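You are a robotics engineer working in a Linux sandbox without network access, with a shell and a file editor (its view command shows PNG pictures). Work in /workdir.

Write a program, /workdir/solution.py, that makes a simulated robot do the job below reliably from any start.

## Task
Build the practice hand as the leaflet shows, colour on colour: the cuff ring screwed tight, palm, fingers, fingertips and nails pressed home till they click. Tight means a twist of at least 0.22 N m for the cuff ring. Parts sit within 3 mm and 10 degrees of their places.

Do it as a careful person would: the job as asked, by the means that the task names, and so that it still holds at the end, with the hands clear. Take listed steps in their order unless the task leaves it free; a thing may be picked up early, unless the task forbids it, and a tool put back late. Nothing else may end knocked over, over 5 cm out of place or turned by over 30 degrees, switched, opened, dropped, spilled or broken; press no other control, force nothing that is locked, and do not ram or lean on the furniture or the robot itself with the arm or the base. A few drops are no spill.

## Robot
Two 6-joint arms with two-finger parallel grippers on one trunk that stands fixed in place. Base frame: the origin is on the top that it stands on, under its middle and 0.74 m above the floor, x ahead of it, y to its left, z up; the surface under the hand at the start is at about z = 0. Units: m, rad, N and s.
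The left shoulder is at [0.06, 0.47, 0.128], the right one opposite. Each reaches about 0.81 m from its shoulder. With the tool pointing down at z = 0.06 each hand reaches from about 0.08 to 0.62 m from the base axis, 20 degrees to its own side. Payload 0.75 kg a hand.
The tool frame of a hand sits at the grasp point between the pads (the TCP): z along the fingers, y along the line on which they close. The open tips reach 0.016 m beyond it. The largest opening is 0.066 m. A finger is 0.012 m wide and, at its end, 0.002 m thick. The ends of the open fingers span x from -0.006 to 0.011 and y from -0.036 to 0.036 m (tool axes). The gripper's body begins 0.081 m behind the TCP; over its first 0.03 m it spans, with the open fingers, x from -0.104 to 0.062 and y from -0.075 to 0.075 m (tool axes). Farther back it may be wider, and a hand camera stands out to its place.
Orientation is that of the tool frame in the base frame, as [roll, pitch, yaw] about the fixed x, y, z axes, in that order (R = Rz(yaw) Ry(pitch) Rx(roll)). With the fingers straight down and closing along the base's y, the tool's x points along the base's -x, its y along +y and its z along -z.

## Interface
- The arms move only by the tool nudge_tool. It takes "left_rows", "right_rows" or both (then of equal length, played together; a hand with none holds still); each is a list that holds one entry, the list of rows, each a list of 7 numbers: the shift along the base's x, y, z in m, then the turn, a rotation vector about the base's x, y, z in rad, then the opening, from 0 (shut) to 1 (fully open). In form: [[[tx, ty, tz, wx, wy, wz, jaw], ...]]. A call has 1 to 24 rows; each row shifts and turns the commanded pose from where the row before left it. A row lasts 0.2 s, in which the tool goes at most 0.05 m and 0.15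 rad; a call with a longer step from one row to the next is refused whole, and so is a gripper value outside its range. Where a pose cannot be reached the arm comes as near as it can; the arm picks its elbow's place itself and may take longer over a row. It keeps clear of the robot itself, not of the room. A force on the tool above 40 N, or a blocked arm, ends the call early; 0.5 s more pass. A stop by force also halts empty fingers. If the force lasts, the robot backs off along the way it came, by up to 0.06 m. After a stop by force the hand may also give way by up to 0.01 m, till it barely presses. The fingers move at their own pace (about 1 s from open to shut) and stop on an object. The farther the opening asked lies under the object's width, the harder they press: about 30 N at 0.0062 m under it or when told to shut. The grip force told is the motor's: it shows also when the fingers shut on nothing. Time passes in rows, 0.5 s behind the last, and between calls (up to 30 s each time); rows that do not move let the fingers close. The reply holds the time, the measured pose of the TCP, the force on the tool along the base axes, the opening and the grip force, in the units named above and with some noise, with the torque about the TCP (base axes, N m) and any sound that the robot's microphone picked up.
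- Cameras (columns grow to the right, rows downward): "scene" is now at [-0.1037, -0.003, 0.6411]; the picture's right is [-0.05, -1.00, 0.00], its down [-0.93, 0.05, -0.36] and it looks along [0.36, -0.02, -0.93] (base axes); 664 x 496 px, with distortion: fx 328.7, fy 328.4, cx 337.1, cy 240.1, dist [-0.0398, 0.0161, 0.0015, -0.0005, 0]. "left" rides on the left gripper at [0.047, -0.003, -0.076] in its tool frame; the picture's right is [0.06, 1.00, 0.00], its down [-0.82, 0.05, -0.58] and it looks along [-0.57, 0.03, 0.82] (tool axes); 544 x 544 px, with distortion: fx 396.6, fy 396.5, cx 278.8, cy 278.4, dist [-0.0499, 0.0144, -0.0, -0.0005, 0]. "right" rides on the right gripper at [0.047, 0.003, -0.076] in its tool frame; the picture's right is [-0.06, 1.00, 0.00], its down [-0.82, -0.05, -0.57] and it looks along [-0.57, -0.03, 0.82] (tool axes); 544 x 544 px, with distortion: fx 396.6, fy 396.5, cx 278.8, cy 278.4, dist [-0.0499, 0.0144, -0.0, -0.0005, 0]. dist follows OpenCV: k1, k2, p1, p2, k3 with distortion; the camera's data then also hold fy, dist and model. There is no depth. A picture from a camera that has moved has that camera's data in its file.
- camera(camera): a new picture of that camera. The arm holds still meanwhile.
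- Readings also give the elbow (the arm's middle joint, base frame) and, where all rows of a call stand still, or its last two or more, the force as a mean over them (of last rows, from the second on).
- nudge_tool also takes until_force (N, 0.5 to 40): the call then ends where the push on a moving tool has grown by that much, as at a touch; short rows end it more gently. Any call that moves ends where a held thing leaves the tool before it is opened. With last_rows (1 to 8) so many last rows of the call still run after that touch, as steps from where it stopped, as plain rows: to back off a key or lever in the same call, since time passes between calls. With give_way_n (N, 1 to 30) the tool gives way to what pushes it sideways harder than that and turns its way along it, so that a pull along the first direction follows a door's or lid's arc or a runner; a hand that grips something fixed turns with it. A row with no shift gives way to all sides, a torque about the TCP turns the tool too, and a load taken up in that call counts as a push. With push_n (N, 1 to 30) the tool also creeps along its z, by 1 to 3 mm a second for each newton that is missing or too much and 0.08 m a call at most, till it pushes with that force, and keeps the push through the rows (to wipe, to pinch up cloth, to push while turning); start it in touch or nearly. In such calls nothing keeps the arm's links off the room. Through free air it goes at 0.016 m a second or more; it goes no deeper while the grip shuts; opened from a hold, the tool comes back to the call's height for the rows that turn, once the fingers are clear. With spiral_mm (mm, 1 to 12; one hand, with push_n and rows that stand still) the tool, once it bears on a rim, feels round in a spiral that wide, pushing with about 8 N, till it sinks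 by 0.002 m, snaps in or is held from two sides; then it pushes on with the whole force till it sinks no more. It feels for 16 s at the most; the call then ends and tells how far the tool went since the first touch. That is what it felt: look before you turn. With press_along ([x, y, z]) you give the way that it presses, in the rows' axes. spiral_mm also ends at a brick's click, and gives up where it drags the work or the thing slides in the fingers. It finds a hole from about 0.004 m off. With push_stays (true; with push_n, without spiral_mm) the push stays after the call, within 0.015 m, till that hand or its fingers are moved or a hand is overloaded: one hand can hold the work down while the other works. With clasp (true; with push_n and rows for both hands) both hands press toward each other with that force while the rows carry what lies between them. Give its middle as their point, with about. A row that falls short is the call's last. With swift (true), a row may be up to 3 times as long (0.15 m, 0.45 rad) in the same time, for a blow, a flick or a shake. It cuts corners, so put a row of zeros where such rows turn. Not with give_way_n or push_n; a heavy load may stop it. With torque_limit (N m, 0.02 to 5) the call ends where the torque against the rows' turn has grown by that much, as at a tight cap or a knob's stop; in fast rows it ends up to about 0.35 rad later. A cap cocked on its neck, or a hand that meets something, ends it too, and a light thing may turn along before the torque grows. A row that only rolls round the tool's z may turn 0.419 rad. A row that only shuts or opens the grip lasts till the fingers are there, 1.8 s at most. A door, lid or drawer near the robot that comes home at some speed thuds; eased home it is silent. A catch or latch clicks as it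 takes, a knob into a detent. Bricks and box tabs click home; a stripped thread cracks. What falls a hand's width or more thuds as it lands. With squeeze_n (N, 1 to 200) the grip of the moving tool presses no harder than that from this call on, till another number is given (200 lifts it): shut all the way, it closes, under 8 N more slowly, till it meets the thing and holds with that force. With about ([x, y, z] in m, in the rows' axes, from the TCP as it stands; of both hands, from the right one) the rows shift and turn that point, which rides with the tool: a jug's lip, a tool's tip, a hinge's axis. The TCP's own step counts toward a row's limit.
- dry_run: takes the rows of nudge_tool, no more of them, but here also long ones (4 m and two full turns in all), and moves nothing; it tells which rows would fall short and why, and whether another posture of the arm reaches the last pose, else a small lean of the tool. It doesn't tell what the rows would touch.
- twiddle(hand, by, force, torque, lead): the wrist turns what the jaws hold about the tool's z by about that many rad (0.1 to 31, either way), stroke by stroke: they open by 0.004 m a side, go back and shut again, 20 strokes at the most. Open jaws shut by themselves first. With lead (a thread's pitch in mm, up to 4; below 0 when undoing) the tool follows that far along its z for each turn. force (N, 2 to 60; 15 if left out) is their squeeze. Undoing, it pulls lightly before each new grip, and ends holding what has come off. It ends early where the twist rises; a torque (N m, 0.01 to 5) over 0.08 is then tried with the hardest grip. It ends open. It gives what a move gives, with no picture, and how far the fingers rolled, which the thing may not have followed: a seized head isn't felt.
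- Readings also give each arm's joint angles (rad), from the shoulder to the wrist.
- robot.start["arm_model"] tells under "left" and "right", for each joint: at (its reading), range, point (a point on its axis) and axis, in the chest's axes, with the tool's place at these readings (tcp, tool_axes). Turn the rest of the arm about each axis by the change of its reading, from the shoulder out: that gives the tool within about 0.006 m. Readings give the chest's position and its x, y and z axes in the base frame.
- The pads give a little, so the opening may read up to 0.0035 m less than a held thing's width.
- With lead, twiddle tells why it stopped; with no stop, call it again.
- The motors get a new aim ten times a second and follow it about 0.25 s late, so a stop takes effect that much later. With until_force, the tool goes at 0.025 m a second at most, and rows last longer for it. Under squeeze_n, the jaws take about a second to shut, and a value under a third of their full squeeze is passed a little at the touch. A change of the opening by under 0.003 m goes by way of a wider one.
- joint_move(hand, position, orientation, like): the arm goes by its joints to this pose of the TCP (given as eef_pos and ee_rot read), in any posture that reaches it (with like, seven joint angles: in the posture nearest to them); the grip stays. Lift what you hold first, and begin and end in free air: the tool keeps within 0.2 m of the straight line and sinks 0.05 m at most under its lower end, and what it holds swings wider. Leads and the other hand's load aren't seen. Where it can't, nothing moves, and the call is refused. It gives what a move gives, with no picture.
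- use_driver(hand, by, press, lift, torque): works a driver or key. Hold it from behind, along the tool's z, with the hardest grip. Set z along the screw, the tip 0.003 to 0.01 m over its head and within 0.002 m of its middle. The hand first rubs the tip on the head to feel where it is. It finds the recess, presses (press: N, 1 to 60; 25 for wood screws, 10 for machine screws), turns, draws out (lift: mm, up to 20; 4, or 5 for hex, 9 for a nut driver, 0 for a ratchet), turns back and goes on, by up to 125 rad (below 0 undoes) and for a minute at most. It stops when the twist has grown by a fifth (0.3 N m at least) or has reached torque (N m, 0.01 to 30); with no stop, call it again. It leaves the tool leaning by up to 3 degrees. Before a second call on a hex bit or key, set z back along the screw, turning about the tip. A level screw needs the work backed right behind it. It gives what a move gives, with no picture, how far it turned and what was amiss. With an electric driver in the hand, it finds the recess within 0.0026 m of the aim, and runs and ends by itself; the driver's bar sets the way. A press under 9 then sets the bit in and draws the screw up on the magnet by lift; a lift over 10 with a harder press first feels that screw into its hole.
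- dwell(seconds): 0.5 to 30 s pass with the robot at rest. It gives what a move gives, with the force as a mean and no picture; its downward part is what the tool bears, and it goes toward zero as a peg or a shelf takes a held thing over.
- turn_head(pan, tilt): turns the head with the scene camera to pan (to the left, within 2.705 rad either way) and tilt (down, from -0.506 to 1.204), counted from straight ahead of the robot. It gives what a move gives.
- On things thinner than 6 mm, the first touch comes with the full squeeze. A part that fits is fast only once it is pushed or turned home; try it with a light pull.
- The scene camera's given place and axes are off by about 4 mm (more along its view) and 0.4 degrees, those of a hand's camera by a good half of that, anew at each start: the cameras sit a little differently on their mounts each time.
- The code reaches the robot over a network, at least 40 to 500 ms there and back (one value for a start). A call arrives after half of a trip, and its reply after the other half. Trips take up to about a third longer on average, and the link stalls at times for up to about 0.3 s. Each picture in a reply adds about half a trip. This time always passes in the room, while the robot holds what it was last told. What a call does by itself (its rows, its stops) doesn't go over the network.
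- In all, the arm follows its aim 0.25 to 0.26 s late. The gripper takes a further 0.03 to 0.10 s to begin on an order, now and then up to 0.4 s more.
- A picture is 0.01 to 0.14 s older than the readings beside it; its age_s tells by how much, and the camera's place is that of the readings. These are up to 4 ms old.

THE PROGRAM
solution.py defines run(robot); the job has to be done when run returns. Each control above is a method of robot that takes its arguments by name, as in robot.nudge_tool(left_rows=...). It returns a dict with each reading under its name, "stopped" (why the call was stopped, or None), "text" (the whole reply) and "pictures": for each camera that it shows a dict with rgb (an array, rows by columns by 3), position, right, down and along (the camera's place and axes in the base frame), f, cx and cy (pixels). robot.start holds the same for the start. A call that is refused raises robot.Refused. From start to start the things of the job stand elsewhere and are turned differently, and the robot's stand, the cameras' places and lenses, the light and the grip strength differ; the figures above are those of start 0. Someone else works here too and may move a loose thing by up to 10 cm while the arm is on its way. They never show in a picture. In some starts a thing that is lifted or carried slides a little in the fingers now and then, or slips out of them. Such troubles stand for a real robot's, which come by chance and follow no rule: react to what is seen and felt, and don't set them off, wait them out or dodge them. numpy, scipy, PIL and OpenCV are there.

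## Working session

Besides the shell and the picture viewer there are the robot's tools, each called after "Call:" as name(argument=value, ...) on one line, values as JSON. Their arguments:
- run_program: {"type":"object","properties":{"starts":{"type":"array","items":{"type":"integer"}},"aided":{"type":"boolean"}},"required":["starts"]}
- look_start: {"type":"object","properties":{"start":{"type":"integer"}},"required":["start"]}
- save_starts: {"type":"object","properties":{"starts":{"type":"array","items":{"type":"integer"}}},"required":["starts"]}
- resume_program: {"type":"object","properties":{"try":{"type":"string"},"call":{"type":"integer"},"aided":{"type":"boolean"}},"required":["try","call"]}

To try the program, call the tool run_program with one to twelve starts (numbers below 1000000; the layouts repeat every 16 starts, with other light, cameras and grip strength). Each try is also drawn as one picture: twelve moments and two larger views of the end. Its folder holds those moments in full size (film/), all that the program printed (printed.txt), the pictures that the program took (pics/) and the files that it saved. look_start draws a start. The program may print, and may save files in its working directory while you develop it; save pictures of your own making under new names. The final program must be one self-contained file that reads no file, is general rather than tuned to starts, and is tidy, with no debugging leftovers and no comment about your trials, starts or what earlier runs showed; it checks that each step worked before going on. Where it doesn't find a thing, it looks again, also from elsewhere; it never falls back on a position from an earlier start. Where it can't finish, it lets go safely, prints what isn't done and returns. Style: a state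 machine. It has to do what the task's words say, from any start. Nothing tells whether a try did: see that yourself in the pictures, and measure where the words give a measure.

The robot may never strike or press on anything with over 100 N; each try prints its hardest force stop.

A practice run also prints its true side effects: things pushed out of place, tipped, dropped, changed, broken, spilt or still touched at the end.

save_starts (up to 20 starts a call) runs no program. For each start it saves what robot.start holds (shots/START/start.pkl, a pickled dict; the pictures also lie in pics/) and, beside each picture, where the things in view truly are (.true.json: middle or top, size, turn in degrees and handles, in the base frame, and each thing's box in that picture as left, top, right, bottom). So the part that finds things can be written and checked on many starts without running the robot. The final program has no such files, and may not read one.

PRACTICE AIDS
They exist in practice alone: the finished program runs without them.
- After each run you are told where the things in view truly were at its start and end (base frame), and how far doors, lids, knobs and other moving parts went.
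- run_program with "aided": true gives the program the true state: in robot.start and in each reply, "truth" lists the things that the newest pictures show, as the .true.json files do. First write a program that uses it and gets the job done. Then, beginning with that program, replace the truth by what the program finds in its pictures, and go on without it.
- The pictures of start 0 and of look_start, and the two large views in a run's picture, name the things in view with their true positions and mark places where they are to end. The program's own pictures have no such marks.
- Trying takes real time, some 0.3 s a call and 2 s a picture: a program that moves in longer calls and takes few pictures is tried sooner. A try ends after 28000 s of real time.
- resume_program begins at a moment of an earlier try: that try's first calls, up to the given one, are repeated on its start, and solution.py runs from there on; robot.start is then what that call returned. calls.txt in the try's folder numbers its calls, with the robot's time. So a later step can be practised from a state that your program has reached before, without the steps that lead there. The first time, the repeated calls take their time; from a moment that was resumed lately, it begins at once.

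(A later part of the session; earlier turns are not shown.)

View /workdir/v/a.png

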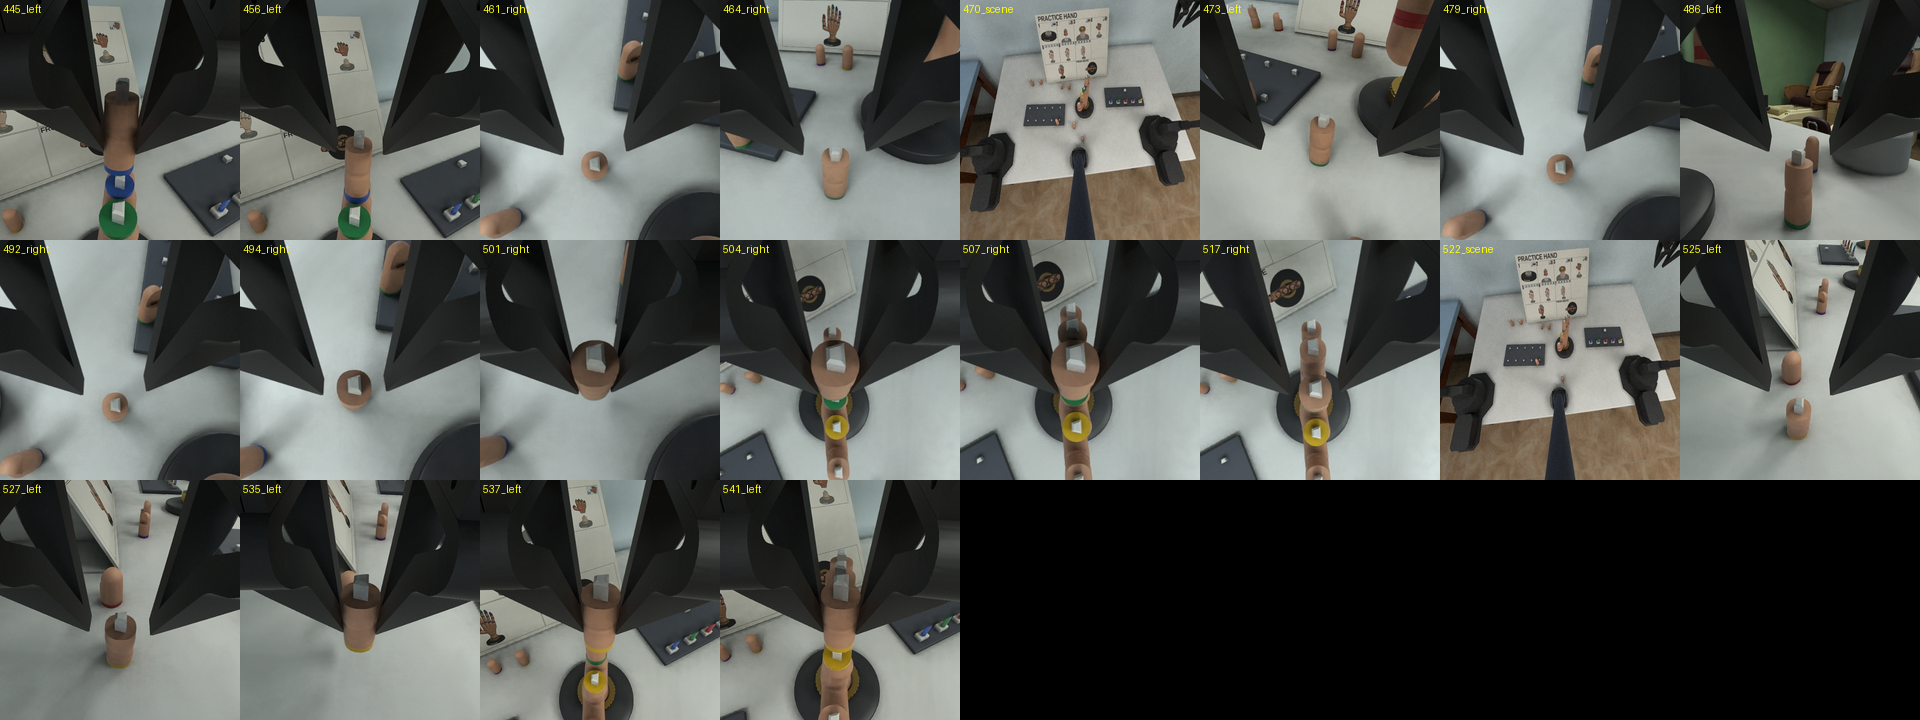

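View /workdir/v/b.png

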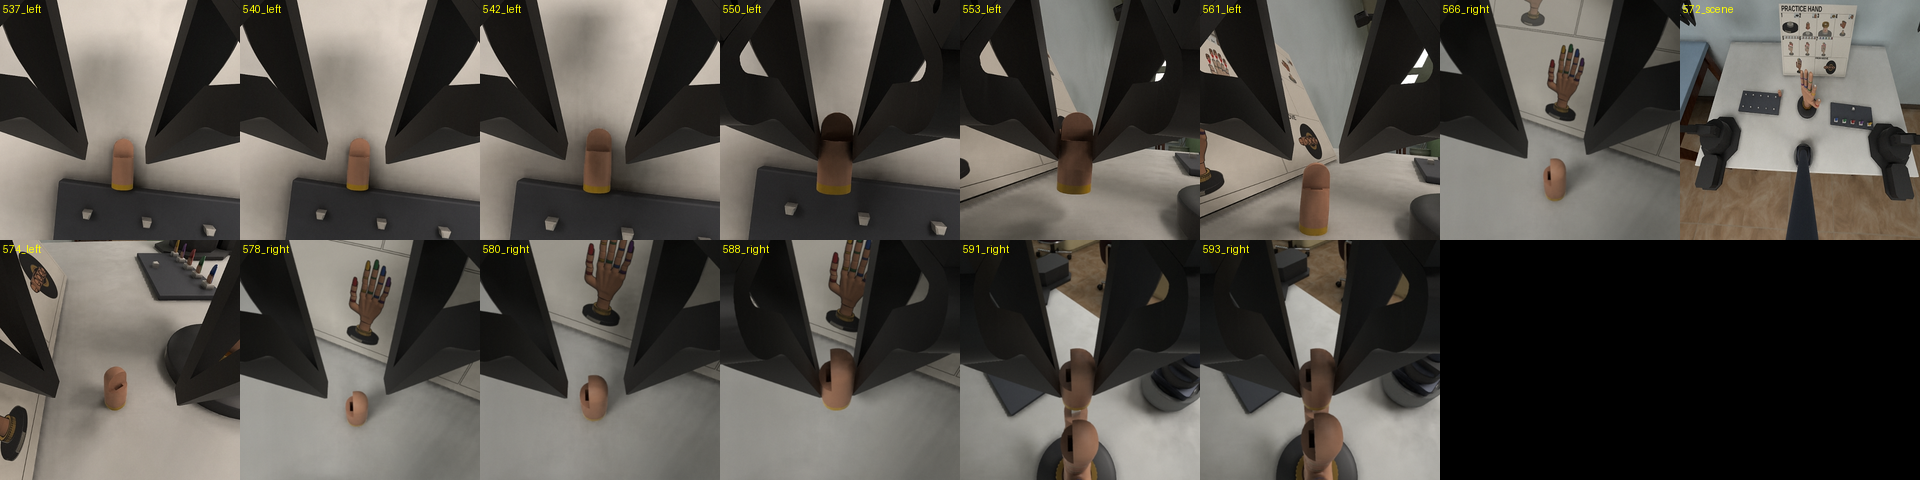

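View /workdir/v/c.png

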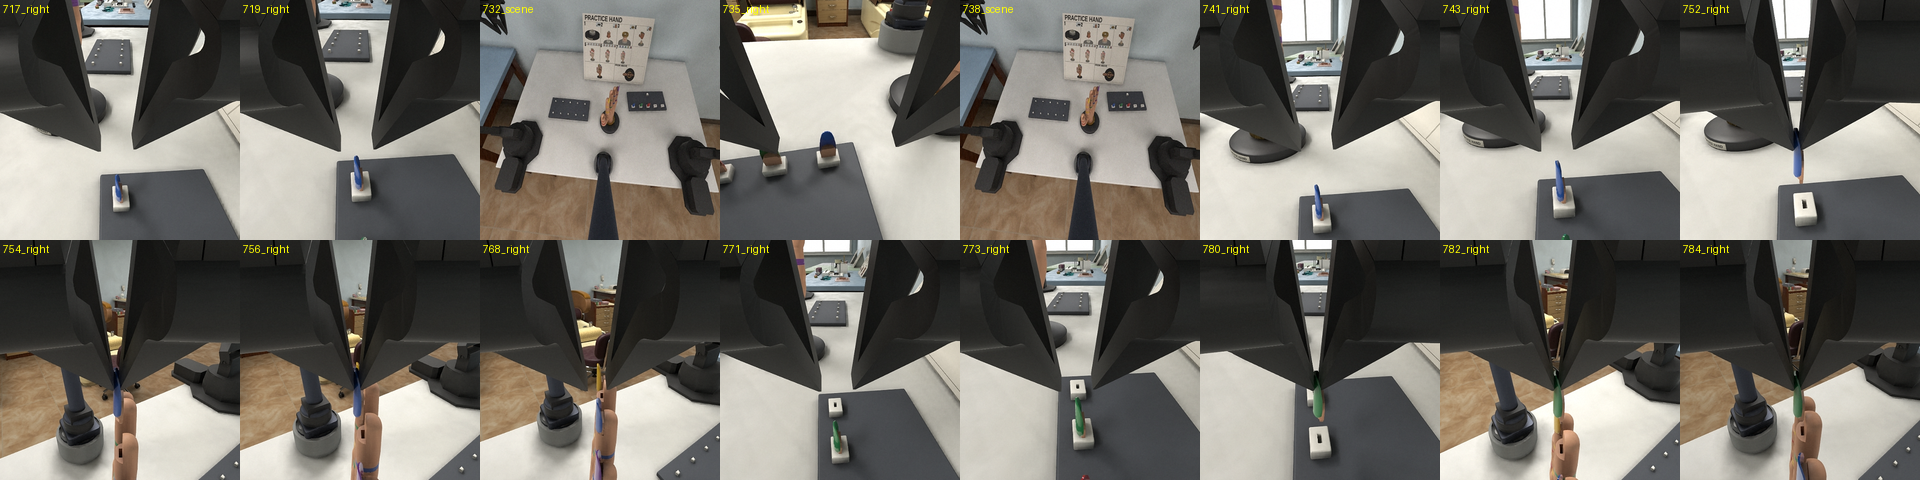

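View /workdir/v/d.png

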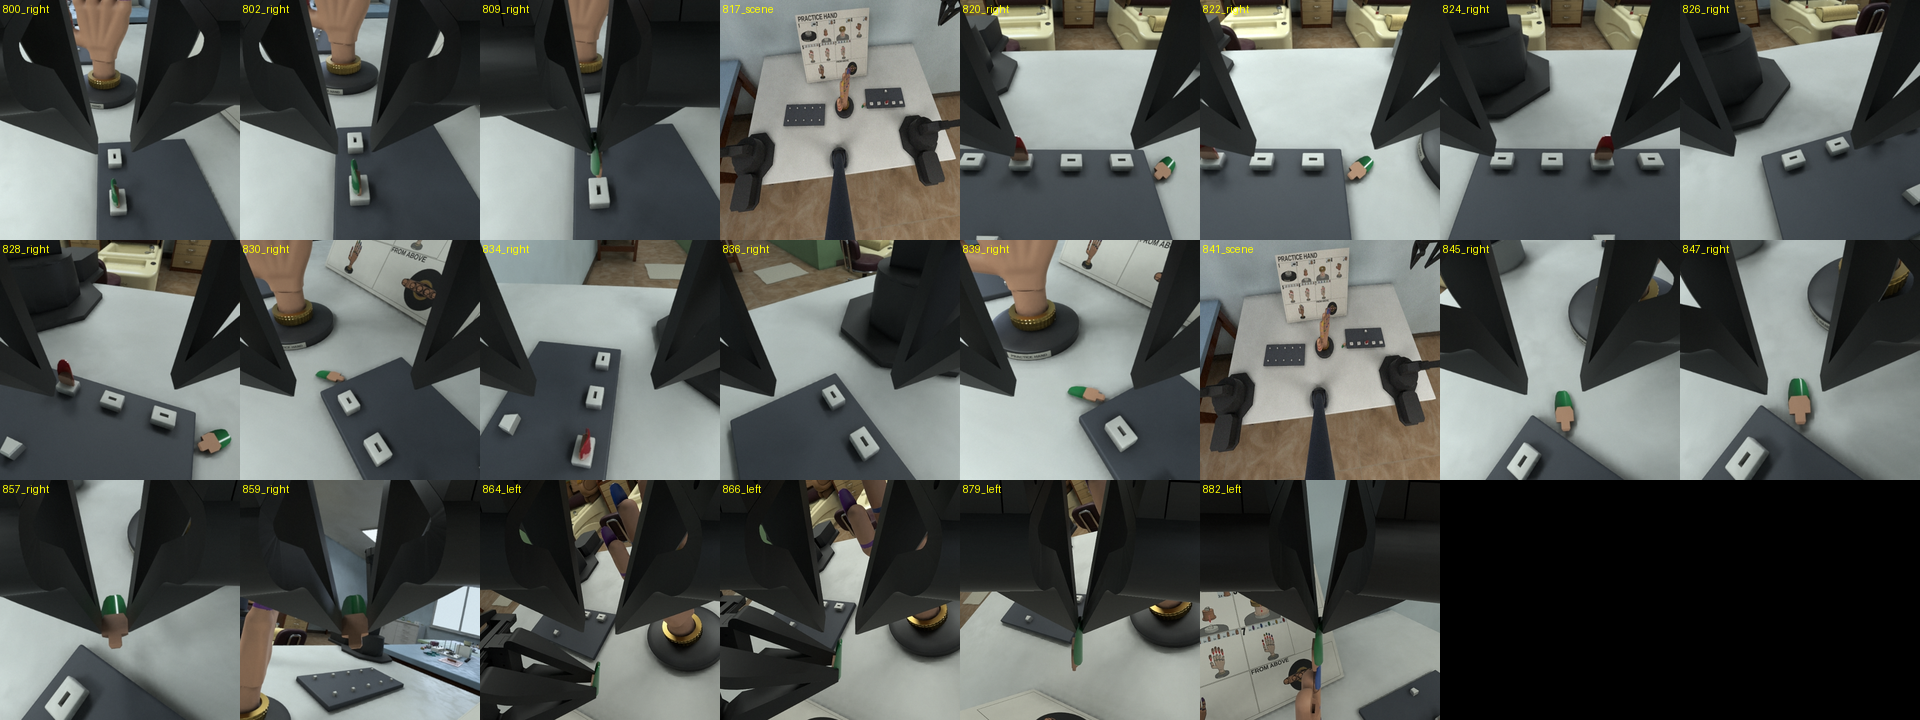

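```bash
cd /workdir && cmp solution.py old/solution_final_056.py && echo "same as tested" && wc -l solution.py && grep -nE "print\(" solution.py; grep -niE "#.*(start [0-9]|run [0-9]|trial|debug|todo|layout)" solution.py; grep -nE "open\(|np\.load|imread|imwrite|truth" solution.py; tail -4 solution.py
```

```text
same as tested
3461 solution.py
3260:        print(f"{self.task}: {trouble}")
3449:        print("Not done: " + ", ".join(undone) if undone else "The hand is built.")


def run(robot):
    Job(robot).run()
```

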